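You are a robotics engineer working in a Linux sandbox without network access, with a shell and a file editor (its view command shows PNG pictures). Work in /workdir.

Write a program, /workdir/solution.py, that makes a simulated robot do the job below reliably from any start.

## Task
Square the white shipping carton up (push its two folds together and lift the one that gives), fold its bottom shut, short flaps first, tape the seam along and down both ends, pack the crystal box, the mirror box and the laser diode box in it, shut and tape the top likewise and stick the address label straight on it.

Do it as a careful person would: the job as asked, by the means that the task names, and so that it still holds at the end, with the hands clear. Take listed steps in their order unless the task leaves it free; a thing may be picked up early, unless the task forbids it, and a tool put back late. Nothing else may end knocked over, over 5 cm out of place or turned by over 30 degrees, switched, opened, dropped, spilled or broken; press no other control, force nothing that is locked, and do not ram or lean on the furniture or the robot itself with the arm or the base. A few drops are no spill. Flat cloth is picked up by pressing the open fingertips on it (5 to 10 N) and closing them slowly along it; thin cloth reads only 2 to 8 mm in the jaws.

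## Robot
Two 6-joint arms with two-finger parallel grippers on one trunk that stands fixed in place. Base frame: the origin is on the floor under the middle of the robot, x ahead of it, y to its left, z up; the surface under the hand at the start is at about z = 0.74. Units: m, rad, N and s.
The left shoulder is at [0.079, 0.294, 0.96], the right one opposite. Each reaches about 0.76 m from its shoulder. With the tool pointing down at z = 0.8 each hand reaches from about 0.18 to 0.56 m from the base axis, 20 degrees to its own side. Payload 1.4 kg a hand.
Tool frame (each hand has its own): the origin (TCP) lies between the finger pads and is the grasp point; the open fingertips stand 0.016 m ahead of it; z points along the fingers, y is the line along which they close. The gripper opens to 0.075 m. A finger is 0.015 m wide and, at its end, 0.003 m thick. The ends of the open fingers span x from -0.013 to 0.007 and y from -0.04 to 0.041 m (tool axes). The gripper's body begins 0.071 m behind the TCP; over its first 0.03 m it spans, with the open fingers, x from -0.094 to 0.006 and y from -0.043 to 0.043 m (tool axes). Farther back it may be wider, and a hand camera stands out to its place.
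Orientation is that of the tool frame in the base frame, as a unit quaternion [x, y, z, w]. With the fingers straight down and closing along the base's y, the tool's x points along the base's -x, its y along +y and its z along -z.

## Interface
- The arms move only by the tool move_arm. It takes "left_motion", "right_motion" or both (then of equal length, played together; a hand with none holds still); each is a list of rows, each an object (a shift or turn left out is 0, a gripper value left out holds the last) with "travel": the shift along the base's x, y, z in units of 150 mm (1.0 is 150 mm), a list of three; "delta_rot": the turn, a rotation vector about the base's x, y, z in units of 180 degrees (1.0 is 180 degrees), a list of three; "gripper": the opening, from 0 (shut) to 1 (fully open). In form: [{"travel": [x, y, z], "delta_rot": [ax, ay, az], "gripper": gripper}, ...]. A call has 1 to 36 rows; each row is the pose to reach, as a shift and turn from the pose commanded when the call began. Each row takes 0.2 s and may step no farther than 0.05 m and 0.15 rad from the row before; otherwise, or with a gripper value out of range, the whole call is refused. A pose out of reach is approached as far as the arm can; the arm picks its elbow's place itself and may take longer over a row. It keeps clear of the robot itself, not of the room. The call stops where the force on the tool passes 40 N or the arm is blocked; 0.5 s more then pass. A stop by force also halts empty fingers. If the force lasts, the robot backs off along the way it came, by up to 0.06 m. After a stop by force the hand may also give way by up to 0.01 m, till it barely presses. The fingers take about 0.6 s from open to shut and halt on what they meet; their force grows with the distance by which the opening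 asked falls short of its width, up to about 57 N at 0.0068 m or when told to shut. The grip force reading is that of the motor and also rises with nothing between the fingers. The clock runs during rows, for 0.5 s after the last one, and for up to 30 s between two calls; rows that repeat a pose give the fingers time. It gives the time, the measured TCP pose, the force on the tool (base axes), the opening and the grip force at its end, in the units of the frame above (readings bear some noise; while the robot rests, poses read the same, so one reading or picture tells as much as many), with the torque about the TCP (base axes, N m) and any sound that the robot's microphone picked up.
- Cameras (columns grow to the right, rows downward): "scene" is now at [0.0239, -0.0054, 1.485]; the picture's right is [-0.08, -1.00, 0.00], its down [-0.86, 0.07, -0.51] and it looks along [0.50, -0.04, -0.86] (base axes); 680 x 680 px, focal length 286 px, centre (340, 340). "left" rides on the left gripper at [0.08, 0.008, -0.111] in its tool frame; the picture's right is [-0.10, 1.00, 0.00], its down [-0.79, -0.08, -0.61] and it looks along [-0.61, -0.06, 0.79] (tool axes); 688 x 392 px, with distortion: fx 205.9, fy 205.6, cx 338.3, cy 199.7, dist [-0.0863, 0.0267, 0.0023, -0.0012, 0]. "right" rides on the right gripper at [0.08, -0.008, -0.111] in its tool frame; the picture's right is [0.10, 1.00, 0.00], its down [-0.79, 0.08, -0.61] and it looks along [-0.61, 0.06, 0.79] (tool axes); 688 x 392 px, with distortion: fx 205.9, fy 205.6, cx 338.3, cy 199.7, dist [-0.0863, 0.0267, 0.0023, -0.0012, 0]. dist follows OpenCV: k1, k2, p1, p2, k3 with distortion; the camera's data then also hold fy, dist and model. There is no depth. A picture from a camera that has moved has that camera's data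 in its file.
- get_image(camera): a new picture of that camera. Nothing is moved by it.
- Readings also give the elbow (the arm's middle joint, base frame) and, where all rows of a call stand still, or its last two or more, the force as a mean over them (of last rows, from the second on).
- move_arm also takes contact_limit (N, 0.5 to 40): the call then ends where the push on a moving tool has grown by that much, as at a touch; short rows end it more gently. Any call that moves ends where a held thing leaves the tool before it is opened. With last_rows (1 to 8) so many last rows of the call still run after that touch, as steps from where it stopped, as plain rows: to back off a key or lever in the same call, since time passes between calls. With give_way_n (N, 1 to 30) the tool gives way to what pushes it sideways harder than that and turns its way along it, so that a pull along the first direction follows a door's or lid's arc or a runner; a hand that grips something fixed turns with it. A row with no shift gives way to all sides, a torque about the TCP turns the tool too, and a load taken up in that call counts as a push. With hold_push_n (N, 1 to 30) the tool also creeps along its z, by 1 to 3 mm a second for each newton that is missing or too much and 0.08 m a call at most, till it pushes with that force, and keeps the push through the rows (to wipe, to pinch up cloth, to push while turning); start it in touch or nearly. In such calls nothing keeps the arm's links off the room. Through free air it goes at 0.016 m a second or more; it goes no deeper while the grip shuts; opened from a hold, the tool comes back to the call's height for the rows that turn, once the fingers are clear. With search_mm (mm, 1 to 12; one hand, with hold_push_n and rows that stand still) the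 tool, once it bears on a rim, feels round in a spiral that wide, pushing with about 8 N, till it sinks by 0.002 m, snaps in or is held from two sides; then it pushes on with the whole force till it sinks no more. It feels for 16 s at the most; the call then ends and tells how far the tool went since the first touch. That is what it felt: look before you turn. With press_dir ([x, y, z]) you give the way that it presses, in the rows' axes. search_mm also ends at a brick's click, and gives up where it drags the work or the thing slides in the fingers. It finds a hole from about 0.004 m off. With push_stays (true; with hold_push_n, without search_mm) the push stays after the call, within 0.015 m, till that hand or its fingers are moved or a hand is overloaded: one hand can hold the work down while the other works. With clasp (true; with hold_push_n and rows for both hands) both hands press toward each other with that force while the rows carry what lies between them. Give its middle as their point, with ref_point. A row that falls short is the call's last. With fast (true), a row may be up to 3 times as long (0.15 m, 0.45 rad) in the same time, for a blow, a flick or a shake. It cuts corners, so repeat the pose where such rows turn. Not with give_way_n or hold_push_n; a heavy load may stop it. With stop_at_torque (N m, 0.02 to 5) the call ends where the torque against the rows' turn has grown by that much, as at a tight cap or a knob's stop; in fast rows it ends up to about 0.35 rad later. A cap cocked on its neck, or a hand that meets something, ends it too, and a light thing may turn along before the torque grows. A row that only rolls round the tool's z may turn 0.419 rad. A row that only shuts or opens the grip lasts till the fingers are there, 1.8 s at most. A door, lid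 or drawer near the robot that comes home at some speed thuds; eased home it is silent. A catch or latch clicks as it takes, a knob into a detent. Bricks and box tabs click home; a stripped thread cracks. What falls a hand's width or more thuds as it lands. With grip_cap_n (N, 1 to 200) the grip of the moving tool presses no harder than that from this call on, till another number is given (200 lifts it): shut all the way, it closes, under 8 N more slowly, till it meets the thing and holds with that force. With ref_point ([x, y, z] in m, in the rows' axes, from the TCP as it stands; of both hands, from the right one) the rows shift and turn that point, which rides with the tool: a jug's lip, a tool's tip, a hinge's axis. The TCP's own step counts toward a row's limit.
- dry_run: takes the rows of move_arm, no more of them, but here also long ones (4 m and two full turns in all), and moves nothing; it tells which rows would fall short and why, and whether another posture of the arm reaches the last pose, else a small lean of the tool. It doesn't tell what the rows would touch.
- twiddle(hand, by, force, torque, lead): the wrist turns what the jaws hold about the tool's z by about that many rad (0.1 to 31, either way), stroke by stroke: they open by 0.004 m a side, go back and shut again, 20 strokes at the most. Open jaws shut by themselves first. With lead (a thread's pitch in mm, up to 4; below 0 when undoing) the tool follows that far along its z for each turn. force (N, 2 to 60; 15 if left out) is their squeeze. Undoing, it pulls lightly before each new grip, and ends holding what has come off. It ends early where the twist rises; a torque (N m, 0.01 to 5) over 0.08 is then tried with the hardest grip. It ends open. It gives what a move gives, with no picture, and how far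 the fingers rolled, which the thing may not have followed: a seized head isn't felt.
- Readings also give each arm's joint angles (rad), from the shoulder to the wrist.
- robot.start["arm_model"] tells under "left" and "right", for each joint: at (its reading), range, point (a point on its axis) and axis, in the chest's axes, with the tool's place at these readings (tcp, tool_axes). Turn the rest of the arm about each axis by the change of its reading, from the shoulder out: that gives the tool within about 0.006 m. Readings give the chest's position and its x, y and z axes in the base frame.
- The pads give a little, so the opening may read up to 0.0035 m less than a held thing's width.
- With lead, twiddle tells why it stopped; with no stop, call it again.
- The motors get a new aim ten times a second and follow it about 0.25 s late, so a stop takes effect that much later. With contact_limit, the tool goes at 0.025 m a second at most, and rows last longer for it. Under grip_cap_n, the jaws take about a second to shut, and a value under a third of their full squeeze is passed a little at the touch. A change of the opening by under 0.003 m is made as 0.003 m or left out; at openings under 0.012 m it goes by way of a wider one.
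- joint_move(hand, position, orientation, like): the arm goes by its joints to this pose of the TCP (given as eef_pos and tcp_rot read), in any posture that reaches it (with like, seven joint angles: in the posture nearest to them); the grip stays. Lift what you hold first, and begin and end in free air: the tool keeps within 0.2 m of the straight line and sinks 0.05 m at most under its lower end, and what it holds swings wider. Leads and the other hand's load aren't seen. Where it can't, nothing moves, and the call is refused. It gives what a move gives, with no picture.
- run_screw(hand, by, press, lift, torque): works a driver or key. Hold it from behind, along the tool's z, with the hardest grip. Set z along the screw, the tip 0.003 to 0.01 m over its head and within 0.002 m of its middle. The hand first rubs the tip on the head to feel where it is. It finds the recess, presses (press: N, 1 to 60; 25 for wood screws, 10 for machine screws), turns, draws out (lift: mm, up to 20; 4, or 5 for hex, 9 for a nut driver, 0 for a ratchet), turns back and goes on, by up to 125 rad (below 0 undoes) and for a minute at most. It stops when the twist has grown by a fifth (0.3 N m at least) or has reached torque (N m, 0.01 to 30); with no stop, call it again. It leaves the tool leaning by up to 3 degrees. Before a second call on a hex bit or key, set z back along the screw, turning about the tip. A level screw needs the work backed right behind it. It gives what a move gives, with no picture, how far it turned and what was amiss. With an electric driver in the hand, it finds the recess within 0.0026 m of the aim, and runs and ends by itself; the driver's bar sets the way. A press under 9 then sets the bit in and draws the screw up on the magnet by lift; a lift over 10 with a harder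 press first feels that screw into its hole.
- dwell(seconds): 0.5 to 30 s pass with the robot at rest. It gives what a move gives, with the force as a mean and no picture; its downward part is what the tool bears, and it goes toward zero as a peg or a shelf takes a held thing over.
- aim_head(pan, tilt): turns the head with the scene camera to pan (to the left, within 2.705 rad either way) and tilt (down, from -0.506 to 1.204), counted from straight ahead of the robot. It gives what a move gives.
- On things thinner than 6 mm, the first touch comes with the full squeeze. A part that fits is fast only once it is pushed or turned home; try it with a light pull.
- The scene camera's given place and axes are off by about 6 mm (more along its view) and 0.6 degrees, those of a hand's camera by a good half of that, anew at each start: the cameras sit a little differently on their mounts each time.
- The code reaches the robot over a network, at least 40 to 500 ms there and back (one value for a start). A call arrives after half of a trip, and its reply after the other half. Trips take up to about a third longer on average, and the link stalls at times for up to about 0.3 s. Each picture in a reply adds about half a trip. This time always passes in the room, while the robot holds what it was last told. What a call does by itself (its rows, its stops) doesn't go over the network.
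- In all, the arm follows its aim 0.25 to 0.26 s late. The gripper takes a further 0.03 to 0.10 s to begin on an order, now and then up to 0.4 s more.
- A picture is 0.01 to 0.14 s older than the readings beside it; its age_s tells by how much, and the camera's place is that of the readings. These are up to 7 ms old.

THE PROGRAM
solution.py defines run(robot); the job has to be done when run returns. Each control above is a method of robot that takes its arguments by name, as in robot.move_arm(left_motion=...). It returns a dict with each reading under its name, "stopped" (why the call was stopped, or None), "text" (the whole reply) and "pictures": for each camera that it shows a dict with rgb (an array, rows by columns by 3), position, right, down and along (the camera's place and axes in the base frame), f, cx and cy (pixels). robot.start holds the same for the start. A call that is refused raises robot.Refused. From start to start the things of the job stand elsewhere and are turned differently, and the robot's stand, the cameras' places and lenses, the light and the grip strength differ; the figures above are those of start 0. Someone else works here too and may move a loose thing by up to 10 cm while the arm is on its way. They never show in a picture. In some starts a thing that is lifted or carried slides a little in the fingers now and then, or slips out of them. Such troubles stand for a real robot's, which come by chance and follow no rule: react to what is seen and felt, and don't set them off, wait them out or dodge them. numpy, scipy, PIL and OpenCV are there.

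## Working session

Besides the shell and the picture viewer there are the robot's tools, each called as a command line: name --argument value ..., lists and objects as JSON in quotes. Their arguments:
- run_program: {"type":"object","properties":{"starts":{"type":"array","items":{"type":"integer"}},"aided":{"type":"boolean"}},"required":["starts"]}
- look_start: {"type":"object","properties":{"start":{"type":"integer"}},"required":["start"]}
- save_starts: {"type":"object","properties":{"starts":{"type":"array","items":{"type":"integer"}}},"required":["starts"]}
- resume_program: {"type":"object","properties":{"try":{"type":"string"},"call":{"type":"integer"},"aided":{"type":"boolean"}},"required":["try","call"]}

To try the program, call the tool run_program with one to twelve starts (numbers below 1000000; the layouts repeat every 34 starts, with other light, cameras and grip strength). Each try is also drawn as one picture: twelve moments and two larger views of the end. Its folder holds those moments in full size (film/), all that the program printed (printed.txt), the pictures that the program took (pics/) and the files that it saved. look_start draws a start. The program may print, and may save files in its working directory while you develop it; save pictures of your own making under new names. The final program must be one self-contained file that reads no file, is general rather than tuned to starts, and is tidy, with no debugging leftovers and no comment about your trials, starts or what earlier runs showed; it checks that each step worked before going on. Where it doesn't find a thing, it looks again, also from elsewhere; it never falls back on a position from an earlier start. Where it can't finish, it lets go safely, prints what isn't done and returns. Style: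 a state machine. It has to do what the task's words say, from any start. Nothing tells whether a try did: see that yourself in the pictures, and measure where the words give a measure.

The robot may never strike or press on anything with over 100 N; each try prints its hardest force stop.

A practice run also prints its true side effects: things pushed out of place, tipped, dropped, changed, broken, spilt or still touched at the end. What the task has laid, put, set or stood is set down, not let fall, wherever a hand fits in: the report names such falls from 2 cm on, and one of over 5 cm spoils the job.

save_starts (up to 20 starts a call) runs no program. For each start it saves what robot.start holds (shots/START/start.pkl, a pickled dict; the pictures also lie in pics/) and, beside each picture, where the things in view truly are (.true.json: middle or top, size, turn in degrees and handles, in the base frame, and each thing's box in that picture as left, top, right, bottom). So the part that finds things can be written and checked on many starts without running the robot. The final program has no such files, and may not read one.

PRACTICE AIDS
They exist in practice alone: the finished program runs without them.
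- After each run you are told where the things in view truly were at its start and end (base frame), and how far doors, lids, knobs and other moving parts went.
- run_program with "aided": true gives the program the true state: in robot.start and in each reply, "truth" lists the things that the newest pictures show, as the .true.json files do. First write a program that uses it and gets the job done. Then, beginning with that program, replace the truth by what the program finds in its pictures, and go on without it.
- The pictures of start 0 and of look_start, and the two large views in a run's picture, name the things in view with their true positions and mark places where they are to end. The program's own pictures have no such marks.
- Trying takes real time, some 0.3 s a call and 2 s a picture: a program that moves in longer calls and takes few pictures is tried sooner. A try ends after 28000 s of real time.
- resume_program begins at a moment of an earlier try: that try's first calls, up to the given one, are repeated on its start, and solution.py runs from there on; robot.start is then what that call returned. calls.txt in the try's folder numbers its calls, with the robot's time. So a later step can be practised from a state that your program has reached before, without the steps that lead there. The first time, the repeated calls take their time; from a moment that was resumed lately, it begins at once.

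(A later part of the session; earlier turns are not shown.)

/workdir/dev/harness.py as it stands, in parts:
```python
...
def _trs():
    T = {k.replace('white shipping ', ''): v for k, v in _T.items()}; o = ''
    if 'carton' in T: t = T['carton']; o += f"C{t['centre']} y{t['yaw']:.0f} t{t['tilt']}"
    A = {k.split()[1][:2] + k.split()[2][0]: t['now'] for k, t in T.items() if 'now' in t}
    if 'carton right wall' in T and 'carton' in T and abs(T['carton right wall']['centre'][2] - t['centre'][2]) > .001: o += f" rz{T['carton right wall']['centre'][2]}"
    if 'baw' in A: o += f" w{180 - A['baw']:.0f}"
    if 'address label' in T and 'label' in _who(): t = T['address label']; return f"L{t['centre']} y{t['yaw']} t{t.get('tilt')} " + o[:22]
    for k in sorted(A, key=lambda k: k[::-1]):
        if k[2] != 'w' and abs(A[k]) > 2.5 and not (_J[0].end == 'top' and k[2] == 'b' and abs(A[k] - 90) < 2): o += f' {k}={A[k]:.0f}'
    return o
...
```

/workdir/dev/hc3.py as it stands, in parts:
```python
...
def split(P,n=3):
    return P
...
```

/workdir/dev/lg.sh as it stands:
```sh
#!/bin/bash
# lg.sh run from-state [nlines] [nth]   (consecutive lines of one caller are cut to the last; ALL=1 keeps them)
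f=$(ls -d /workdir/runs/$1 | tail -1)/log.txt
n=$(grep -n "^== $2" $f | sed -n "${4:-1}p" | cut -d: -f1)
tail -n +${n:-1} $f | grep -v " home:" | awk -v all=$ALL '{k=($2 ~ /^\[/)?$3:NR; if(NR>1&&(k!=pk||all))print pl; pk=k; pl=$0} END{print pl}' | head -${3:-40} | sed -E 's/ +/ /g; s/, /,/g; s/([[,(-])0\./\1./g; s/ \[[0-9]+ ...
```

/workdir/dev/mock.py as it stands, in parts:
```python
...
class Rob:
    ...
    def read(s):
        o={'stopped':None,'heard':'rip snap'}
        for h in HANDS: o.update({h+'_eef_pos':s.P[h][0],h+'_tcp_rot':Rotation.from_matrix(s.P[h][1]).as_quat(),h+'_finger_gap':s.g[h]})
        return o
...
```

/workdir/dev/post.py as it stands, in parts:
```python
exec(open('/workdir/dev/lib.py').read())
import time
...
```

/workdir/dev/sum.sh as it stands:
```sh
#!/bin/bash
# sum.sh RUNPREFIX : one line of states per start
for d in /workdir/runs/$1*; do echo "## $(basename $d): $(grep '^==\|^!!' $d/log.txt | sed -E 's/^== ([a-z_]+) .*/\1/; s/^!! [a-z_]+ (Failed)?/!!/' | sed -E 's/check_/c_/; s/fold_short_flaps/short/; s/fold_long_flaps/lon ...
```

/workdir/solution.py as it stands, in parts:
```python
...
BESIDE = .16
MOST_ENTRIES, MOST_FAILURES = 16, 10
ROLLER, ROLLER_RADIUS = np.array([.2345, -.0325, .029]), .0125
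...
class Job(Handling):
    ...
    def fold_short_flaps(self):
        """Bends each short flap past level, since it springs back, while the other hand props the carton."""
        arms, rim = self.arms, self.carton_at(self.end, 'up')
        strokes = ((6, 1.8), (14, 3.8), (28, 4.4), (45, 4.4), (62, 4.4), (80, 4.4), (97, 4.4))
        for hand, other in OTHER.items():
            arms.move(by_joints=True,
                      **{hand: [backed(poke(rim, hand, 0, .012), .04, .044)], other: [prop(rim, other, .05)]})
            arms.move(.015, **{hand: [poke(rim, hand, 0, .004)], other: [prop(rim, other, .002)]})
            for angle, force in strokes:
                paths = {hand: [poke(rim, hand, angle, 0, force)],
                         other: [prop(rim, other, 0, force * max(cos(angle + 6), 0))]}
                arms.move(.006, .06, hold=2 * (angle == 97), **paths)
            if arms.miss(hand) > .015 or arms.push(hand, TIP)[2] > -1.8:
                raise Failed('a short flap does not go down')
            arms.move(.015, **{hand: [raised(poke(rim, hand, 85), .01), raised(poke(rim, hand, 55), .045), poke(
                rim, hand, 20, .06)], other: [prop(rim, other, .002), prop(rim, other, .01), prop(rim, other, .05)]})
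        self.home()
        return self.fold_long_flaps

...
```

run_program --starts '[217,218,219,220,221,222]'

```text
start 217: the program ran to its end; ended at 1306 s after 682 calls; force stops 0; side effects: none; picture: runs/167_start217/film.png
truly, at the start (base frame, m): white shipping carton middle [0.502, -0.09, 0.742], turned -76.0 degrees; crystal box middle [0.395, 0.212, 0.757], turned -114.0 degrees; white shipping carton inside top [0.458, -0.101, 0.818], turned -76.0 degrees; mirror box middle [0.484, 0.128, 0.757], turned 23.0 degrees; laser diode box middle [0.336, 0.063, 0.755], turned -13.0 degrees; address label middle [0.593, 0.133, 0.815], turned -111.0 degrees; white shipping carton left bottom flap middle [0.411, -0.076, 0.748], turned to 0.0 degrees (shut 90.0, open 0.0); white shipping carton front bottom flap middle [0.415, -0.111, 0.742], turned to 0.0 degrees (shut 90.0, open 0.0); white shipping carton left wall middle [0.494, -0.056, 0.748], turned to 2.0 degrees (shut 90.0, open 0.0); label feeder middle [0.617, 0.123, 0.777], turned -111.0 degrees; white shipping carton left top flap middle [0.576, -0.036, 0.748], turned to 0.0 degrees (shut 90.0, open 0.0); white shipping carton back bottom flap middle [0.451, -0.257, 0.751], turned to 0.0 degrees (shut 90.0, open 0.0); white shipping carton front top flap middle [0.588, -0.07, 0.742], turned to 0.0 degrees (shut 90.0, open 0.0); white shipping carton back wall middle [0.537, -0.236, 0.751], turned to 178.0 degrees (shut 90.0, open 0.0)
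truly, at the end (base frame, m): white shipping carton middle [0.515, -0.143, 0.792], turned -96.0 degrees; address label middle [0.463, -0.139, 0.845], turned 175.0 degrees; white shipping carton right wall middle [0.428, -0.248, 0.792], turned to 89.5 degrees (shut 90.0, open 0.0); white shipping carton right top flap middle [0.431, -0.21, 0.839], turned to 89.8 degrees (shut 90.0, open 0.0); red tape gun middle [0.522, -0.501, 0.769], turned -6.0 degrees; white shipping carton back top flap middle [0.4, -0.133, 0.843], turned to 90.1 degrees (shut 90.0, open 0.0); white shipping carton back wall middle [0.362, -0.13, 0.792], turned to 90.5 degrees (shut 90.0, open 0.0)
truly, parts that move: white shipping carton left bottom flap turns from 90 (shut) to 0 (open) degrees: 0 at the start, -0.1 to 100.8 on the way, 89.7 at the end; white shipping carton front bottom flap turns from 90 (shut) to 0 (open) degrees: 0 at the start, -10.1 to 90.3 on the way, 90 at the end; white shipping carton left wall turns from 90 (shut) to 0 (open) degrees: 2 at the start, 2 to 135 on the way, 89.5 at the end; white shipping carton left top flap turns from 90 (shut) to 0 (open) degrees: 0 at the start, 0 to 100.6 on the way, 89.8 at the end; white shipping carton back bottom flap turns from 90 (shut) to 0 (open) degrees: 0 at the start, -20.3 to 90.3 on the way, 90 at the end; white shipping carton front top flap turns from 90 (shut) to 0 (open) degrees: 0 at the start, -10.4 to 90.3 on the way, 90.1 at the end; white shipping carton back wall turns from 90 (shut) to 0 (open) degrees: 178 at the start, 45 to 178 on the way, 90.5 at the end; white shipping carton back top flap turns from 90 (shut) to 0 (open) degrees: 0 at the start, -20.3 to 90.3 on the way, 90.1 at the end
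pack: the mirror box is not in the fingers
The job is done.

start 218: the program ran to its end; ended at 1559 s after 692 calls; force stops 0; side effects: none; picture: runs/167_start218/film.png
truly, at the start (base frame, m): white shipping carton middle [0.347, -0.098, 0.742], turned -78.0 degrees; crystal box middle [0.295, 0.219, 0.757], turned 78.0 degrees; white shipping carton inside top [0.303, -0.107, 0.818], turned -78.0 degrees; mirror box middle [0.384, 0.075, 0.757], turned -153.0 degrees; laser diode box middle [0.225, 0.036, 0.755], turned -24.0 degrees; address label middle [0.535, 0.155, 0.815], turned -97.0 degrees; white shipping carton left bottom flap middle [0.256, -0.08, 0.748], turned to 0.0 degrees (shut 90.0, open 0.0); white shipping carton front bottom flap middle [0.26, -0.115, 0.742], turned to 0.0 degrees (shut 90.0, open 0.0); white shipping carton left wall middle [0.34, -0.063, 0.748], turned to 2.0 degrees (shut 90.0, open 0.0); white shipping carton left top flap middle [0.423, -0.046, 0.748], turned to 0.0 degrees (shut 90.0, open 0.0); white shipping carton front top flap middle [0.434, -0.08, 0.742], turned to 0.0 degrees (shut 90.0, open 0.0); white shipping carton back bottom flap middle [0.29, -0.262, 0.751], turned to 0.0 degrees (shut 90.0, open 0.0); white shipping carton back wall middle [0.377, -0.245, 0.751], turned to 178.0 degrees (shut 90.0, open 0.0); white shipping carton back top flap middle [0.464, -0.227, 0.751], turned to 0.0 degrees (shut 90.0, open 0.0); label feeder middle [0.561, 0.152, 0.777], turned -97.0 degrees
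truly, at the end (base frame, m): white shipping carton middle [0.513, -0.146, 0.792], turned -96.0 degrees; address label middle [0.465, -0.143, 0.845], turned 175.0 degrees; red tape gun middle [0.414, -0.452, 0.769], turned 4.0 degrees; white shipping carton right wall middle [0.424, -0.25, 0.792], turned to 89.8 degrees (shut 90.0, open 0.0); white shipping carton right top flap middle [0.429, -0.212, 0.839], turned to 89.7 degrees (shut 90.0, open 0.0); label feeder middle [0.561, 0.152, 0.777], turned -97.0 degrees; white shipping carton back top flap middle [0.398, -0.134, 0.843], turned to 90.0 degrees (shut 90.0, open 0.0); white shipping carton back wall middle [0.36, -0.13, 0.792], turned to 90.2 degrees (shut 90.0, open 0.0); white shipping carton left wall middle [0.448, -0.027, 0.792], turned to 89.8 degrees (shut 90.0, open 0.0)
truly, parts that move: white shipping carton left bottom flap turns from 90 (shut) to 0 (open) degrees: 0 at the start, -0.6 to 90.6 on the way, 89.7 at the end; white shipping carton front bottom flap turns from 90 (shut) to 0 (open) degrees: 0 at the start, -1.5 to 90.3 on the way, 90 at the end; white shipping carton left wall turns from 90 (shut) to 0 (open) degrees: 2 at the start, 2 to 135 on the way, 89.8 at the end; white shipping carton left top flap turns from 90 (shut) to 0 (open) degrees: 0 at the start, -0.2 to 98.3 on the way, 89.7 at the end; white shipping carton front top flap turns from 90 (shut) to 0 (open) degrees: 0 at the start, -10.7 to 90.3 on the way, 90 at the end; white shipping carton back bottom flap turns from 90 (shut) to 0 (open) degrees: 0 at the start, -21.6 to 90.3 on the way, 90 at the end; white shipping carton back wall turns from 90 (shut) to 0 (open) degrees: 178 at the start, 45 to 178 on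 the way, 90.2 at the end; white shipping carton back top flap turns from 90 (shut) to 0 (open) degrees: 0 at the start, -21.1 to 90.3 on the way, 90 at the end
The job is done.

start 219: the program ran to its end; ended at 1498 s after 795 calls; force stops 0; side effects: none; picture: runs/167_start219/film.png
truly, at the start (base frame, m): white shipping carton middle [0.314, -0.025, 0.742], turned -68.0 degrees; crystal box middle [0.375, 0.176, 0.757], turned -33.0 degrees; white shipping carton inside top [0.272, -0.042, 0.818], turned -68.0 degrees; mirror box middle [0.252, 0.403, 0.757], turned 21.0 degrees; laser diode box middle [0.23, 0.186, 0.755], turned 171.0 degrees; address label middle [0.412, 0.32, 0.815], turned -95.0 degrees; white shipping carton left wall middle [0.301, 0.008, 0.748], turned to 2.0 degrees (shut 90.0, open 0.0); white shipping carton left bottom flap middle [0.222, -0.024, 0.748], turned to 0.0 degrees (shut 90.0, open 0.0); white shipping carton front bottom flap middle [0.231, -0.058, 0.742], turned to 0.0 degrees (shut 90.0, open 0.0); white shipping carton left top flap middle [0.379, 0.039, 0.748], turned to 0.0 degrees (shut 90.0, open 0.0); label feeder middle [0.437, 0.318, 0.777], turned -95.0 degrees; white shipping carton front top flap middle [0.396, 0.008, 0.742], turned to 0.0 degrees (shut 90.0, open 0.0); white shipping carton back wall middle [0.369, -0.164, 0.751], turned to 178.0 degrees (shut 90.0, open 0.0); white shipping carton back bottom flap middle [0.287, -0.197, 0.751], turned to 0.0 degrees (shut 90.0, open 0.0); white shipping carton back top flap middle [0.452, -0.131, 0.751], turned to 0.0 degrees (shut 90.0, open 0.0); red tape gun middle [0.342, -0.363, 0.769], turned -10.0 degrees
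truly, at the end (base frame, m): white shipping carton middle [0.516, -0.146, 0.792], turned -97.0 degrees; address label middle [0.467, -0.14, 0.845], turned 172.0 degrees; label feeder middle [0.437, 0.318, 0.777], turned -95.0 degrees; red tape gun middle [0.333, -0.363, 0.769], turned -11.0 degrees; white shipping carton right wall middle [0.426, -0.248, 0.792], turned to 89.9 degrees (shut 90.0, open 0.0); white shipping carton right top flap middle [0.431, -0.21, 0.839], turned to 89.8 degrees (shut 90.0, open 0.0); white shipping carton back top flap middle [0.401, -0.133, 0.843], turned to 90.1 degrees (shut 90.0, open 0.0); white shipping carton back wall middle [0.363, -0.128, 0.792], turned to 90.1 degrees (shut 90.0, open 0.0); white shipping carton left wall middle [0.453, -0.026, 0.792], turned to 89.9 degrees (shut 90.0, open 0.0)
truly, parts that move: white shipping carton left wall turns from 90 (shut) to 0 (open) degrees: 2 at the start, 2 to 135 on the way, 89.9 at the end; white shipping carton left bottom flap turns from 90 (shut) to 0 (open) degrees: 0 at the start, -0.4 to 92.8 on the way, 89.7 at the end; white shipping carton front bottom flap turns from 90 (shut) to 0 (open) degrees: 0 at the start, -0.6 to 90.3 on the way, 90 at the end; white shipping carton left top flap turns from 90 (shut) to 0 (open) degrees: 0 at the start, -3.1 to 98 on the way, 89.8 at the end; white shipping carton front top flap turns from 90 (shut) to 0 (open) degrees: 0 at the start, -10.8 to 90.3 on the way, 90.1 at the end; white shipping carton back wall turns from 90 (shut) to 0 (open) degrees: 178 at the start, 45 to 178 on the way, 90.1 at the end; white shipping carton back bottom flap turns from 90 (shut) to 0 (open) degrees: 0 at the start, -21 to 90.3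 on the way, 90 at the end; white shipping carton back top flap turns from 90 (shut) to 0 (open) degrees: 0 at the start, -19.3 to 90.3 on the way, 90.1 at the end
pack: the crystal box is not in the fingers
pack: something is in the way to the laser diode box
pack: something is in the way to the laser diode box
tape: the arm was stopped (stopped in row 17 (right hand): the held thing left the tool; the commanded pose is now the measured one)
tape: the tape gun had to be dragged within reach
The job is done.

start 220: the program ran to its end; ended at 1285 s after 699 calls; force stops 0; side effects: none; picture: runs/167_start220/film.png
truly, at the start (base frame, m): white shipping carton middle [0.522, -0.137, 0.742], turned -89.0 degrees; crystal box middle [0.357, -0.049, 0.757], turned 149.0 degrees; white shipping carton inside top [0.478, -0.137, 0.818], turned -89.0 degrees; mirror box middle [0.458, 0.1, 0.757], turned -125.0 degrees; laser diode box middle [0.444, 0.243, 0.755], turned 61.0 degrees; address label middle [0.59, 0.167, 0.815], turned -90.0 degrees; white shipping carton left bottom flap middle [0.437, -0.103, 0.748], turned to 0.0 degrees (shut 90.0, open 0.0); white shipping carton front bottom flap middle [0.433, -0.138, 0.742], turned to 0.0 degrees (shut 90.0, open 0.0); white shipping carton back bottom flap middle [0.435, -0.288, 0.751], turned to 0.0 degrees (shut 90.0, open 0.0); white shipping carton left wall middle [0.522, -0.101, 0.748], turned to 2.0 degrees (shut 90.0, open 0.0); label feeder middle [0.616, 0.167, 0.777], turned -90.0 degrees; white shipping carton back wall middle [0.524, -0.286, 0.751], turned to 178.0 degrees (shut 90.0, open 0.0); white shipping carton left top flap middle [0.607, -0.1, 0.748],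 turned to 0.0 degrees (shut 90.0, open 0.0); white shipping carton front top flap middle [0.611, -0.135, 0.742], turned to 0.0 degrees (shut 90.0, open 0.0); white shipping carton back top flap middle [0.613, -0.285, 0.751], turned to 0.0 degrees (shut 90.0, open 0.0)
truly, at the end (base frame, m): white shipping carton middle [0.358, -0.162, 0.792], turned 88.0 degrees; crystal box middle [0.445, -0.142, 0.764], turned 2.0 degrees; white shipping carton inside top [0.435, -0.164, 0.748], turned 88.0 degrees; mirror box middle [0.389, -0.223, 0.765], turned -91.0 degrees; laser diode box middle [0.384, -0.162, 0.758], turned -3.0 degrees; address label middle [0.59, 0.167, 0.815], turned -90.0 degrees; red tape gun middle [0.378, -0.561, 0.769], turned -110.0 degrees; white shipping carton left top flap middle [0.431, -0.276, 0.877], turned to -0.0 degrees (shut 90.0, open 0.0); white shipping carton left wall middle [0.431, -0.276, 0.793], turned to 90.1 degrees (shut 90.0, open 0.0); white shipping carton front top flap middle [0.357, -0.162, 0.881], turned to -1.4 degrees (shut 90.0, open 0.0); white shipping carton left bottom flap middle [0.433, -0.238, 0.746], turned to 89.7 degrees (shut 90.0, open 0.0); white shipping carton right top flap middle [0.437, -0.052, 0.877], turned to -1.3 degrees (shut 90.0, open 0.0); white shipping carton back top flap middle [0.509, -0.167, 0.881], turned to 2.8 degrees (shut 90.0, open 0.0); white shipping carton front bottom flap middle [0.396, -0.163, 0.742], turned to 89.9 degrees (shut 90.0, open 0.0)
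truly, parts that move: white shipping carton left bottom flap turns from 90 (shut) to 0 (open) degrees: 0 at the start, 0 to 98.4 on the way, 89.7 at the end; white shipping carton front bottom flap turns from 90 (shut) to 0 (open) degrees: 0 at the start, -10 to 90.3 on the way, 89.9 at the end; white shipping carton back bottom flap turns from 90 (shut) to 0 (open) degrees: 0 at the start, -20.2 to 90.3 on the way, 89.9 at the end; white shipping carton left wall turns from 90 (shut) to 0 (open) degrees: 2 at the start, 2 to 135 on the way, 90.1 at the end; white shipping carton back wall turns from 90 (shut) to 0 (open) degrees: 178 at the start, 45 to 178 on the way, 89.9 at the end; white shipping carton left top flap turns from 90 (shut) to 0 (open) degrees: 0 at the start, -0.1 to 0 on the way, -0 at the end; white shipping carton front top flap turns from 90 (shut) to 0 (open) degrees: 0 at the start, -10.5 to 2.9 on the way, -1.4 at the end; white shipping carton back top flap turns from 90 (shut) to 0 (open) degrees: 0 at the start, -47.7 to 13.5 on the way, 2.8 at the end
tip_over: the carton has slipped from between the hands
fold_short_flaps: a short flap does not go down
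fold_short_flaps: a short flap does not go down
fold_short_flaps: a short flap does not go down
fold_short_flaps: a short flap does not go down
fold_short_flaps: a short flap does not go down
fold_short_flaps: a short flap does not go down
fold_short_flaps: a short flap does not go down
fold_short_flaps: a short flap does not go down
fold_short_flaps: a short flap does not go down
fold_short_flaps: a short flap does not go down
fold_short_flaps: a short flap does not go down
Not done: fold_short_flaps (top) and all that follows it.

start 221: the program ran to its end; ended at 1309 s after 651 calls; force stops 0; side effects: none; picture: runs/167_start221/film.png
truly, at the start (base frame, m): white shipping carton middle [0.45, 0.009, 0.742], turned -61.0 degrees; crystal box middle [0.453, 0.232, 0.757], turned 172.0 degrees; white shipping carton inside top [0.411, -0.012, 0.818], turned -61.0 degrees; mirror box middle [0.364, 0.2, 0.757], turned 110.0 degrees; laser diode box middle [0.372, 0.328, 0.755], turned 4.0 degrees; address label middle [0.628, 0.215, 0.815], turned -103.0 degrees; white shipping carton left bottom flap middle [0.358, -0.001, 0.748], turned to 0.0 degrees (shut 90.0, open 0.0); white shipping carton front bottom flap middle [0.372, -0.034, 0.742], turned to 0.0 degrees (shut 90.0, open 0.0); white shipping carton left wall middle [0.433, 0.04, 0.748], turned to 2.0 degrees (shut 90.0, open 0.0); white shipping carton back bottom flap middle [0.444, -0.165, 0.751], turned to 0.0 degrees (shut 90.0, open 0.0); white shipping carton left top flap middle [0.507, 0.081, 0.748], turned to 0.0 degrees (shut 90.0, open 0.0); white shipping carton back wall middle [0.522, -0.122, 0.751], turned to 178.0 degrees (shut 90.0, open 0.0);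 white shipping carton front top flap middle [0.527, 0.052, 0.742], turned to 0.0 degrees (shut 90.0, open 0.0); white shipping carton back top flap middle [0.6, -0.079, 0.751], turned to 0.0 degrees (shut 90.0, open 0.0); label feeder middle [0.654, 0.209, 0.777], turned -103.0 degrees
truly, at the end (base frame, m): white shipping carton middle [0.518, -0.145, 0.792], turned -97.0 degrees; address label middle [0.47, -0.14, 0.845], turned 174.0 degrees; white shipping carton right wall middle [0.428, -0.248, 0.792], turned to 89.5 degrees (shut 90.0, open 0.0); white shipping carton right top flap middle [0.433, -0.21, 0.839], turned to 89.8 degrees (shut 90.0, open 0.0); red tape gun middle [0.534, -0.397, 0.769], turned -13.0 degrees; white shipping carton back top flap middle [0.403, -0.133, 0.843], turned to 90.1 degrees (shut 90.0, open 0.0); white shipping carton back wall middle [0.365, -0.128, 0.792], turned to 90.5 degrees (shut 90.0, open 0.0)
truly, parts that move: white shipping carton left bottom flap turns from 90 (shut) to 0 (open) degrees: 0 at the start, -0.1 to 97.5 on the way, 89.7 at the end; white shipping carton front bottom flap turns from 90 (shut) to 0 (open) degrees: 0 at the start, -1.4 to 90.3 on the way, 90 at the end; white shipping carton left wall turns from 90 (shut) to 0 (open) degrees: 2 at the start, 2 to 135 on the way, 89.5 at the end; white shipping carton back bottom flap turns from 90 (shut) to 0 (open) degrees: 0 at the start, -21.3 to 90.3 on the way, 90 at the end; white shipping carton left top flap turns from 90 (shut) to 0 (open) degrees: 0 at the start, -0.5 to 99.3 on the way, 89.8 at the end; white shipping carton back wall turns from 90 (shut) to 0 (open) degrees: 178 at the start, 45 to 178 on the way, 90.5 at the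 end; white shipping carton front top flap turns from 90 (shut) to 0 (open) degrees: 0 at the start, -10.2 to 90.3 on the way, 90.1 at the end; white shipping carton back top flap turns from 90 (shut) to 0 (open) degrees: 0 at the start, -21.8 to 90.3 on the way, 90.1 at the end
pack: the mirror box is not in the fingers
The job is done.

start 222: the program ran to its end; ended at 1464 s after 703 calls; force stops 0; side effects: none; picture: runs/167_start222/film.png
truly, at the start (base frame, m): white shipping carton middle [0.447, -0.11, 0.742], turned 16.0 degrees; crystal box middle [0.497, 0.323, 0.757], turned 172.0 degrees; white shipping carton inside top [0.459, -0.153, 0.818], turned 16.0 degrees; mirror box middle [0.412, 0.104, 0.757], turned 162.0 degrees; laser diode box middle [0.353, 0.196, 0.755], turned -171.0 degrees; address label middle [0.499, 0.163, 0.815], turned -91.0 degrees; white shipping carton left wall middle [0.413, -0.12, 0.748], turned to 2.0 degrees (shut 90.0, open 0.0); white shipping carton left top flap middle [0.39, -0.038, 0.748], turned to 0.0 degrees (shut 90.0, open 0.0); white shipping carton front top flap middle [0.423, -0.025, 0.742], turned to 0.0 degrees (shut 90.0, open 0.0); white shipping carton left bottom flap middle [0.437, -0.202, 0.748], turned to 0.0 degrees (shut 90.0, open 0.0); white shipping carton front bottom flap middle [0.472, -0.196, 0.742], turned to 0.0 degrees (shut 90.0, open 0.0); label feeder middle [0.525, 0.163, 0.777], turned -91.0 degrees; white shipping carton back wall middle [0.591, -0.069, 0.751], turned to 178.0 degrees (shut 90.0, open 0.0); white shipping carton back top flap middle [0.567, 0.017, 0.751], turned to 0.0 degrees (shut 90.0, open 0.0); white shipping carton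 back bottom flap middle [0.616, -0.154, 0.751], turned to 0.0 degrees (shut 90.0, open 0.0); red tape gun middle [0.512, -0.438, 0.769], turned 5.0 degrees
truly, at the end (base frame, m): white shipping carton middle [0.513, -0.143, 0.792], turned -94.0 degrees; address label middle [0.461, -0.141, 0.845], turned 177.0 degrees; white shipping carton right wall middle [0.427, -0.248, 0.792], turned to 90.1 degrees (shut 90.0, open 0.0); white shipping carton right top flap middle [0.431, -0.21, 0.839], turned to 89.8 degrees (shut 90.0, open 0.0); label feeder middle [0.525, 0.163, 0.777], turned -91.0 degrees; red tape gun middle [0.521, -0.439, 0.769], turned 4.0 degrees; white shipping carton back top flap middle [0.398, -0.133, 0.843], turned to 90.1 degrees (shut 90.0, open 0.0); white shipping carton back wall middle [0.36, -0.13, 0.792], turned to 89.9 degrees (shut 90.0, open 0.0); white shipping carton left wall middle [0.445, -0.025, 0.792], turned to 90.1 degrees (shut 90.0, open 0.0); white shipping carton front top flap middle [0.475, -0.14, 0.843], turned to 90.1 degrees (shut 90.0, open 0.0)
truly, parts that move: white shipping carton left wall turns from 90 (shut) to 0 (open) degrees: 2 at the start, 2 to 135 on the way, 90.1 at the end; white shipping carton left top flap turns from 90 (shut) to 0 (open) degrees: 0 at the start, 0 to 99.7 on the way, 89.8 at the end; white shipping carton front top flap turns from 90 (shut) to 0 (open) degrees: 0 at the start, -10.1 to 90.3 on the way, 90.1 at the end; white shipping carton left bottom flap turns from 90 (shut) to 0 (open) degrees: 0 at the start, -0.5 to 97.8 on the way, 89.7 at the end; white shipping carton front bottom flap turns from 90 (shut) to 0 (open) degrees: 0 at the start, -0.9 to 90.3 on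 the way, 90 at the end; white shipping carton back wall turns from 90 (shut) to 0 (open) degrees: 178 at the start, 45 to 178 on the way, 89.9 at the end; white shipping carton back top flap turns from 90 (shut) to 0 (open) degrees: 0 at the start, -20.5 to 90.3 on the way, 90.1 at the end; white shipping carton back bottom flap turns from 90 (shut) to 0 (open) degrees: 0 at the start, -20.9 to 90.3 on the way, 90 at the end
pack: the crystal box is not in the fingers
The job is done.
```

View /workdir/runs/167_start220/film.png

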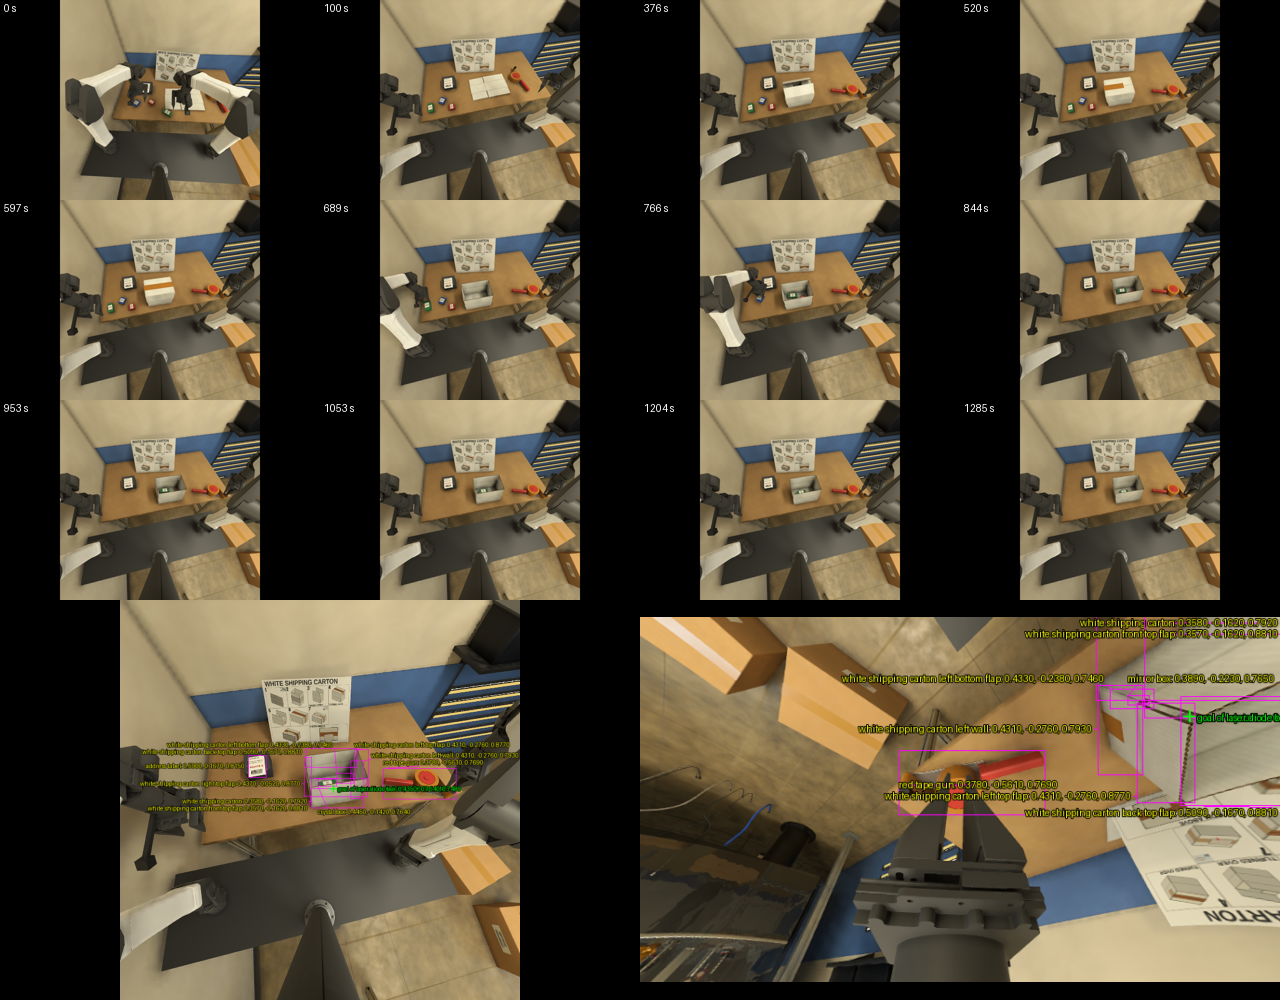

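```bash
cd /workdir; ls runs/167_start220; tail -32 runs/167_start220/calls.txt | cut -c1-200; ls runs/167_start220/pics | grep png | sort -n | tail -4
```

```text
calls.txt
film
film.png
pics
printed.txt
solution.py
668 1226.2 s move_arm
669 1227.5 s move_arm
670 1228.9 s move_arm
671 1231.1 s move_arm
672 1234.1 s move_arm
673 1234.2 s get_image
674 1239.2 s move_arm
675 1240.8 s move_arm
676 1242.0 s move_arm
677 1244.3 s move_arm
678 1246.3 s move_arm
679 1248.1 s move_arm
680 1249.5 s move_arm
681 1253.9 s move_arm
682 1254.0 s get_image
683 1257.3 s move_arm
684 1258.9 s move_arm
685 1260.2 s move_arm
686 1261.6 s move_arm
687 1263.0 s move_arm
688 1264.2 s move_arm
689 1265.7 s move_arm
690 1267.3 s move_arm
691 1269.1 s move_arm
692 1270.1 s move_arm
693 1271.4 s move_arm
694 1273.6 s move_arm
695 1276.8 s move_arm
696 1278.0 s move_arm
697 1279.3 s move_arm
698 1281.6 s move_arm
699 1284.6 s move_arm
681_scene.png
690_scene.png
708_scene.png
717_scene.png
```

```bash
cd /workdir; python3 dev/build.py stop=fold_long_flaps,top
```

```text
(no output)
```

run_program --starts '[220]' --aided true

```text
start 220: the program ran to its end; ended at 826 s after 448 calls; force stops 0; side effects: none; picture: runs/168_start220/film.png
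truly, at the start (base frame, m): white shipping carton middle [0.522, -0.137, 0.742], turned -89.0 degrees; crystal box middle [0.357, -0.049, 0.757], turned 149.0 degrees; white shipping carton inside top [0.478, -0.137, 0.818], turned -89.0 degrees; mirror box middle [0.458, 0.1, 0.757], turned -125.0 degrees; laser diode box middle [0.444, 0.243, 0.755], turned 61.0 degrees; address label middle [0.59, 0.167, 0.815], turned -90.0 degrees; white shipping carton left bottom flap middle [0.437, -0.103, 0.748], turned to 0.0 degrees (shut 90.0, open 0.0); white shipping carton front bottom flap middle [0.433, -0.138, 0.742], turned to 0.0 degrees (shut 90.0, open 0.0); white shipping carton back bottom flap middle [0.435, -0.288, 0.751], turned to 0.0 degrees (shut 90.0, open 0.0); white shipping carton left wall middle [0.522, -0.101, 0.748], turned to 2.0 degrees (shut 90.0, open 0.0); label feeder middle [0.616, 0.167, 0.777], turned -90.0 degrees; white shipping carton back wall middle [0.524, -0.286, 0.751], turned to 178.0 degrees (shut 90.0, open 0.0); white shipping carton left top flap middle [0.607, -0.1, 0.748], turned to 0.0 degrees (shut 90.0, open 0.0); white shipping carton front top flap middle [0.611, -0.135, 0.742], turned to 0.0 degrees (shut 90.0, open 0.0); white shipping carton back top flap middle [0.613, -0.285, 0.751], turned to 0.0 degrees (shut 90.0, open 0.0)
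truly, at the end (base frame, m): white shipping carton middle [0.351, -0.141, 0.792], turned 90.0 degrees; crystal box middle [0.466, -0.109, 0.764], turned -3.0 degrees; white shipping carton inside top [0.427, -0.141, 0.748], turned 90.0 degrees; mirror box middle [0.418, -0.198, 0.765], turned -89.0 degrees; laser diode box middle [0.406, -0.131, 0.76], turned -1.0 degrees; address label middle [0.59, 0.167, 0.815], turned -90.0 degrees; red tape gun middle [0.378, -0.559, 0.769], turned -110.0 degrees; white shipping carton left top flap middle [0.428, -0.224, 0.864], turned to 48.5 degrees (shut 90.0, open 0.0); white shipping carton left wall middle [0.428, -0.253, 0.792], turned to 90.1 degrees (shut 90.0, open 0.0); white shipping carton front top flap middle [0.35, -0.141, 0.881], turned to -1.1 degrees (shut 90.0, open 0.0); white shipping carton left bottom flap middle [0.428, -0.215, 0.745], turned to 89.7 degrees (shut 90.0, open 0.0); white shipping carton right top flap middle [0.427, -0.058, 0.864], turned to 48.5 degrees (shut 90.0, open 0.0); white shipping carton right wall middle [0.427, -0.029, 0.792], turned to 90.1 degrees (shut 90.0, open 0.0)
truly, parts that move: white shipping carton left bottom flap turns from 90 (shut) to 0 (open) degrees: 0 at the start, 0 to 100.2 on the way, 89.7 at the end; white shipping carton front bottom flap turns from 90 (shut) to 0 (open) degrees: 0 at the start, -1.5 to 90.3 on the way, 90 at the end; white shipping carton back bottom flap turns from 90 (shut) to 0 (open) degrees: 0 at the start, -19.8 to 90.3 on the way, 90 at the end; white shipping carton left wall turns from 90 (shut) to 0 (open) degrees: 2 at the start, 2 to 135 on the way, 90.1 at the end; white shipping carton back wall turns from 90 (shut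) to 0 (open) degrees: 178 at the start, 45 to 178 on the way, 89.9 at the end; white shipping carton left top flap turns from 90 (shut) to 0 (open) degrees: 0 at the start, 0 to 95 on the way, 48.5 at the end; white shipping carton front top flap turns from 90 (shut) to 0 (open) degrees: 0 at the start, -9.8 to 2.8 on the way, -1.1 at the end; white shipping carton back top flap turns from 90 (shut) to 0 (open) degrees: 0 at the start, -20 to 11.5 on the way, 1.1 at the end
```

```bash
cd /workdir; dev/sum.sh 168; dev/lg.sh '168_start220' 'fold_short_flaps top' 45 | grep -v "ODD\|STOP" | cut -c1-210; tail -1 runs/168_start220/log.txt
```

```text
## 168_start220:  survey make_roomx3 clear_gun slide_flatx2 square_up c_square stand_up c_standing short long TAPED TIPPED PACKED short long
taped 1.00 1.00; taped 1.00 1.00; 
== fold_short_flaps top call 417 t 766 | C[.32,-.071,.792] y89 t90 w90
 ? find_carton 0.103 up False ('(.397,-.069,.3)',90.0) T(.244,-.070,179.0)
 419 :1377 l e[0,3,0] F[0,0,0] g60 r e[-2,-2,1] F[1,0,-1] g60 | C[.32,-.071,.792] y89 t90 w90
 420 :1378 l e[1,1,3] F[0,-1,-1] g60 r e[-1,0,4] F[1,0,-1] g60 | C[.32,-.071,.792] y89 t90 w90
 421 :1379 l e[1,1,2] F[0,0,-1] g20 r e[0,-1,3] F[0,0,-1] g20 | C[.319,-.071,.792] y90 t90 w90 frt=-3
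 422 :1380 l e[-1,0,2] F[0,0,-1] g3 r e[-3,0,2] F[1,0,-1] g3 | C[.32,-.071,.792] y90 t90 rz0.793 w90 bat=10 frt=-10
 423 :1381 l e[-2,2,2] F[1,-1,-1] g3 r e[-4,1,1] F[1,0,-1] g3 | C[.355,-.139,.792] y90 t89 rz0.793 w90 bat=9 frt=-8
 424 :1382 l e[1,-1,1] F[0,0,0] g50 r e[-1,0,2] F[0,0,-1] g50 | C[.35,-.14,.792] y91 t90 w90
 425 :1383 l e[2,1,-4] F[-1,0,1] g50 r e[1,-2,-1] F[0,0,0] g50 | C[.35,-.14,.792] y91 t90 w90
 ? find_carton 0.103 up False ('(.428,-.141,.6)',90.0) T(.274,-.141,181.0)
 428 :1500 l e[0,2,1] F[0,-1,-1] g44 r e[-2,-1,1] F[0,1,0] g0 m10 | C[.35,-.14,.792] y91 t90 w90
 429 :1501 l e[0,0,2] F[0,0,-1] g44 r e[0,0,-2] F[0,-1,1] g0 | C[.35,-.14,.792] y91 t90 w90
 436 :1504 l e[2,2,-1] F[0,1,-4] g44 m19 r e[0,-1,0] F[0,1,0] g0 | C[.351,-.14,.792] y90 t90 w90 rit=94
 437 :1507 l e[0,-3,-3] F[0,1,1] g44 r e[1,2,1] F[0,-1,0] g0 m10 | C[.351,-.14,.792] y90 t90 w90 rit=48
 438 :1500 l e[1,-2,2] F[0,1,0] g0 r e[-1,-1,-1] F[0,0,0] g44 | C[.351,-.14,.792] y90 t90 w90 rit=48
 439 :1501 l e[1,1,2] F[0,-1,-1] g0 r e[0,0,2] F[0,0,-1] g44 | C[.351,-.14,.792] y90 t90 w90 rit=48
 446 :1504 l e[3,2,0] F[0,-1,0] g0 r e[0,-2,0] F[0,0,-4] g44 | C[.351,-.141,.792] y90 t90 w90 let=95 rit=48
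 447 :1507 l e[1,-2,-1] F[0,1,1] g0 r e[2,1,0] F[0,0,0] g44 | C[.351,-.141,.792] y90 t90 w90 let=48 rit=48
== fold_long_flaps top call 448 t 826 | C[.351,-.141,.792] y90 t90 w90 let=48 rit=48
END C[.351,-.141,.792] y90 t90 w90 let=48 rit=48 {'left': [-.0,1.2,.1,-3.7,.9,-.7,-12.5,1.2,9.3],'right': [-1.1,-.9,.9,-2.3,5.0,1.8,-3.7,-10.8,-1.9]}
END C[0.351, -0.141, 0.792] y90 t90 w90 let=48 rit=48 {'left': [-0.0, 1.2, 0.1, -3.7, 0.9, -0.7, -12.5, 1.2, 9.3], 'right': [-1.1, -0.9, 0.9, -2.3, 5.0, 1.8, -3.7, -10.8, -1.9]}
```

```bash
cd /workdir; awk '$1>405 && $1<500 {printf "%s:%d%s ", $1,$2, ($4=="get_image"?"*":"")}' runs/167_start220/calls.txt; echo; diff <(head -120 runs/167_start220/calls.txt) <(head -120 runs/168_start220/calls.txt) | head -3; python3 - <<'E'
exec(open('/workdir/dev/lib.py').read())
L=[f for f in sorted(os.listdir('runs/167_start220/pics'),key=lambda f:int(f.split('_')[0])) if f.endswith('scene.png')]
print(L[-24:])
L=[L[i] for i in (-24,-22,-21,-20,-19,-18,-10,-1)]
ims=[cv2.putText(cv2.resize(cv2.imread('runs/167_start220/pics/'+f)[240:370,270:440],None,fx=2.2,fy=2.2,interpolation=cv2.INTER_CUBIC),f[:3],(5,20),0,.7,(0,0,255),2) for f in L]
cv2.imwrite('/tmp/t.png',np.vstack([np.hstack(ims[:4]),np.hstack(ims[4:])]))
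E
```

```text
406:755 407:755* 408:755* 409:756* 410:758 411:759 412:759* 413:762 414:765 415:766 416:766* 417:770 418:774 419:774 420:776 421:777 422:779 423:780 424:785 425:787 426:787* 427:789 428:792 429:792* 430:793* 431:798 432:799 433:800 434:803 435:807 436:808 437:810 438:814 439:814* 440:817 441:819 442:820 443:822 444:823 445:824 446:825 447:827 448:829 449:829 450:831 451:833 452:836 453:837 454:838 455:841 456:843 457:843* 458:847 459:848 460:850 461:851 462:853 463:854 464:855 465:856 466:858 467:859 468:860 469:863 470:865 471:867 472:868 473:870 474:873 475:873* 476:879 477:880 478:882 479:884 480:886 481:888 482:889 483:894 484:894* 485:897 486:898 487:900 488:901 489:902 490:904 491:905 492:906 493:908 494:909 495:910 496:912 497:915 498:916 499:918 
5,120c5,120
< 5 5.0 s get_image
< 6 5.6 s get_image
['442_scene.png', '443_scene.png', '444_scene.png', '451_scene.png', '464_scene.png', '465_scene.png', '474_scene.png', '492_scene.png', '510_scene.png', '519_scene.png', '537_scene.png', '555_scene.png', '564_scene.png', '582_scene.png', '591_scene.png', '609_scene.png', '618_scene.png', '636_scene.png', '654_scene.png', '663_scene.png', '681_scene.png', '690_scene.png', '708_scene.png', '717_scene.png']
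```

View /tmp/t.png

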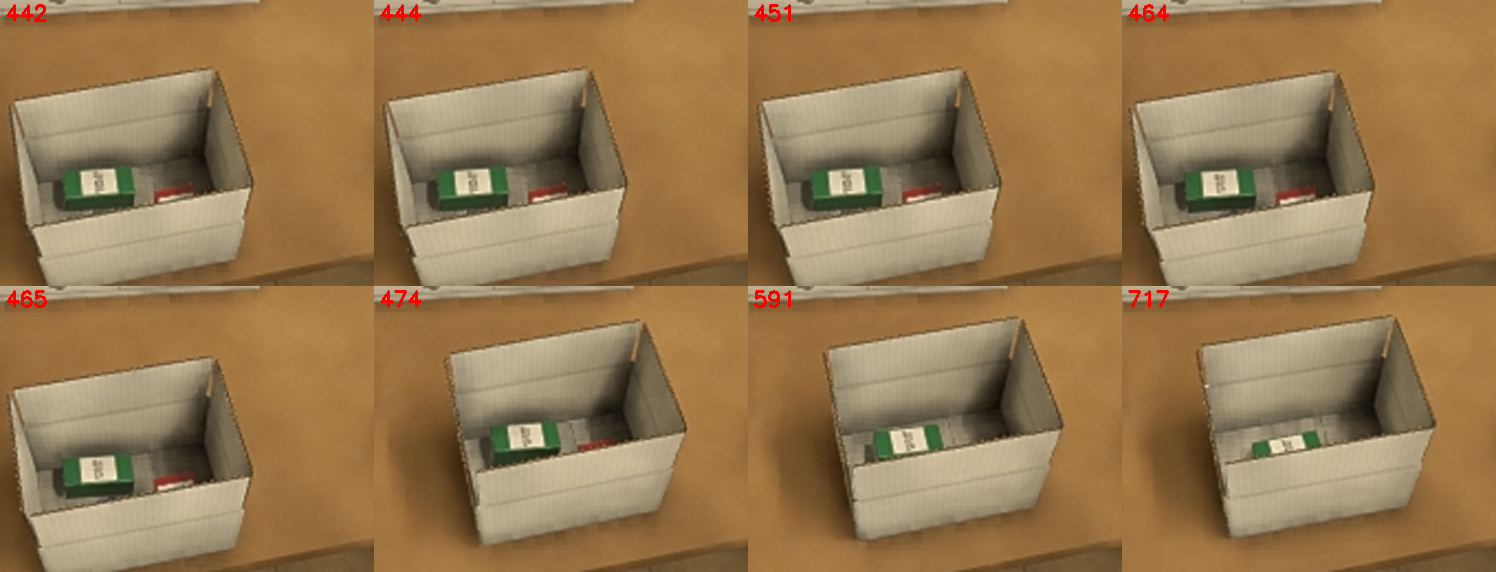

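```bash
cd /workdir; python3 dev/build.py resume=168_start220:fold_short_flaps:1 stop=fold_long_flaps,top; sed -i 's/^MOST_ENTRIES, MOST_FAILURES = 16, 10/MOST_ENTRIES, MOST_FAILURES = 16, 1/; s/if k\[2\] != .w. and abs(A\[k\]) > 2.5/if k[2] != "w" and abs(A[k]) > .3/; s/{k}={A\[k\]:.0f}/{k}={A[k]:.1f}/' solution.py; sed -i "s/arms.move(.006, .06, hold=2 \* (angle == 97), \*\*paths)/arms.move(.006, .06, hold=2 * (angle == 97), **paths); self.eyes.look()/" solution.py
```

```text
resume 168_start220 call 417
```

resume_program --try "167_start220" --call 456 --aided true

```text
start 220: the program ran to its end; ended at 926 s after 59 calls; force stops 0; side effects: none; picture: runs/169_start220/film.png
truly, at the start (base frame, m): white shipping carton middle [0.522, -0.137, 0.742], turned -89.0 degrees; crystal box middle [0.357, -0.049, 0.757], turned 149.0 degrees; white shipping carton inside top [0.478, -0.137, 0.818], turned -89.0 degrees; mirror box middle [0.458, 0.1, 0.757], turned -125.0 degrees; laser diode box middle [0.444, 0.243, 0.755], turned 61.0 degrees; address label middle [0.59, 0.167, 0.815], turned -90.0 degrees; white shipping carton left bottom flap middle [0.437, -0.103, 0.748], turned to 0.0 degrees (shut 90.0, open 0.0); white shipping carton front bottom flap middle [0.433, -0.138, 0.742], turned to 0.0 degrees (shut 90.0, open 0.0); white shipping carton back bottom flap middle [0.435, -0.288, 0.751], turned to 0.0 degrees (shut 90.0, open 0.0); white shipping carton left wall middle [0.522, -0.101, 0.748], turned to 2.0 degrees (shut 90.0, open 0.0); label feeder middle [0.616, 0.167, 0.777], turned -90.0 degrees; white shipping carton back wall middle [0.524, -0.286, 0.751], turned to 178.0 degrees (shut 90.0, open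 0.0); white shipping carton left top flap middle [0.607, -0.1, 0.748], turned to 0.0 degrees (shut 90.0, open 0.0); white shipping carton front top flap middle [0.611, -0.135, 0.742], turned to 0.0 degrees (shut 90.0, open 0.0); white shipping carton back top flap middle [0.613, -0.285, 0.751], turned to 0.0 degrees (shut 90.0, open 0.0)
truly, at the end (base frame, m): white shipping carton middle [0.351, -0.167, 0.792], turned 89.0 degrees; crystal box middle [0.463, -0.138, 0.764], turned -4.0 degrees; white shipping carton inside top [0.428, -0.168, 0.748], turned 89.0 degrees; mirror box middle [0.41, -0.224, 0.765], turned -88.0 degrees; laser diode box middle [0.4, -0.161, 0.76], turned 0.0 degrees; address label middle [0.59, 0.167, 0.815], turned -90.0 degrees; red tape gun middle [0.378, -0.561, 0.769], turned -110.0 degrees; white shipping carton left top flap middle [0.427, -0.28, 0.877], turned to -0.0 degrees (shut 90.0, open 0.0); white shipping carton left wall middle [0.427, -0.28, 0.792], turned to 90.1 degrees (shut 90.0, open 0.0); white shipping carton front top flap middle [0.35, -0.167, 0.881], turned to -1.3 degrees (shut 90.0, open 0.0); white shipping carton left bottom flap middle [0.427, -0.242, 0.745], turned to 89.7 degrees (shut 90.0, open 0.0); white shipping carton right top flap middle [0.429, -0.056, 0.877], turned to -1.3 degrees (shut 90.0, open 0.0); white shipping carton back top flap middle [0.503, -0.169, 0.881], turned to 2.8 degrees (shut 90.0, open 0.0); white shipping carton front bottom flap middle [0.389, -0.168, 0.742], turned to 90.0 degrees (shut 90.0, open 0.0)
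truly, parts that move: white shipping carton left bottom flap turns from 90 (shut) to 0 (open) degrees: 0 at the start, 0 to 98.4 on the way, 89.7 at the end; white shipping carton front bottom flap turns from 90 (shut) to 0 (open) degrees: 0 at the start, -10 to 90.3 on the way, 90 at the end; white shipping carton back bottom flap turns from 90 (shut) to 0 (open) degrees: 0 at the start, -20.2 to 90.3 on the way, 90 at the end; white shipping carton left wall turns from 90 (shut) to 0 (open) degrees: 2 at the start, 2 to 135 on the way, 90.1 at the end; white shipping carton back wall turns from 90 (shut) to 0 (open) degrees: 178 at the start, 45 to 178 on the way, 89.9 at the end; white shipping carton left top flap turns from 90 (shut) to 0 (open) degrees: 0 at the start, -0.1 to 0 on the way, -0 at the end; white shipping carton front top flap turns from 90 (shut) to 0 (open) degrees: 0 at the start, -10.4 to 4.8 on the way, -1.3 at the end; white shipping carton back top flap turns from 90 (shut) to 0 (open) degrees: 0 at the start, -47.7 to 13.5 on the way, 2.8 at the end
fold_short_flaps: a short flap does not go down
fold_short_flaps: a short flap does not go down
Not done: fold_short_flaps (top) and all that follows it.
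```

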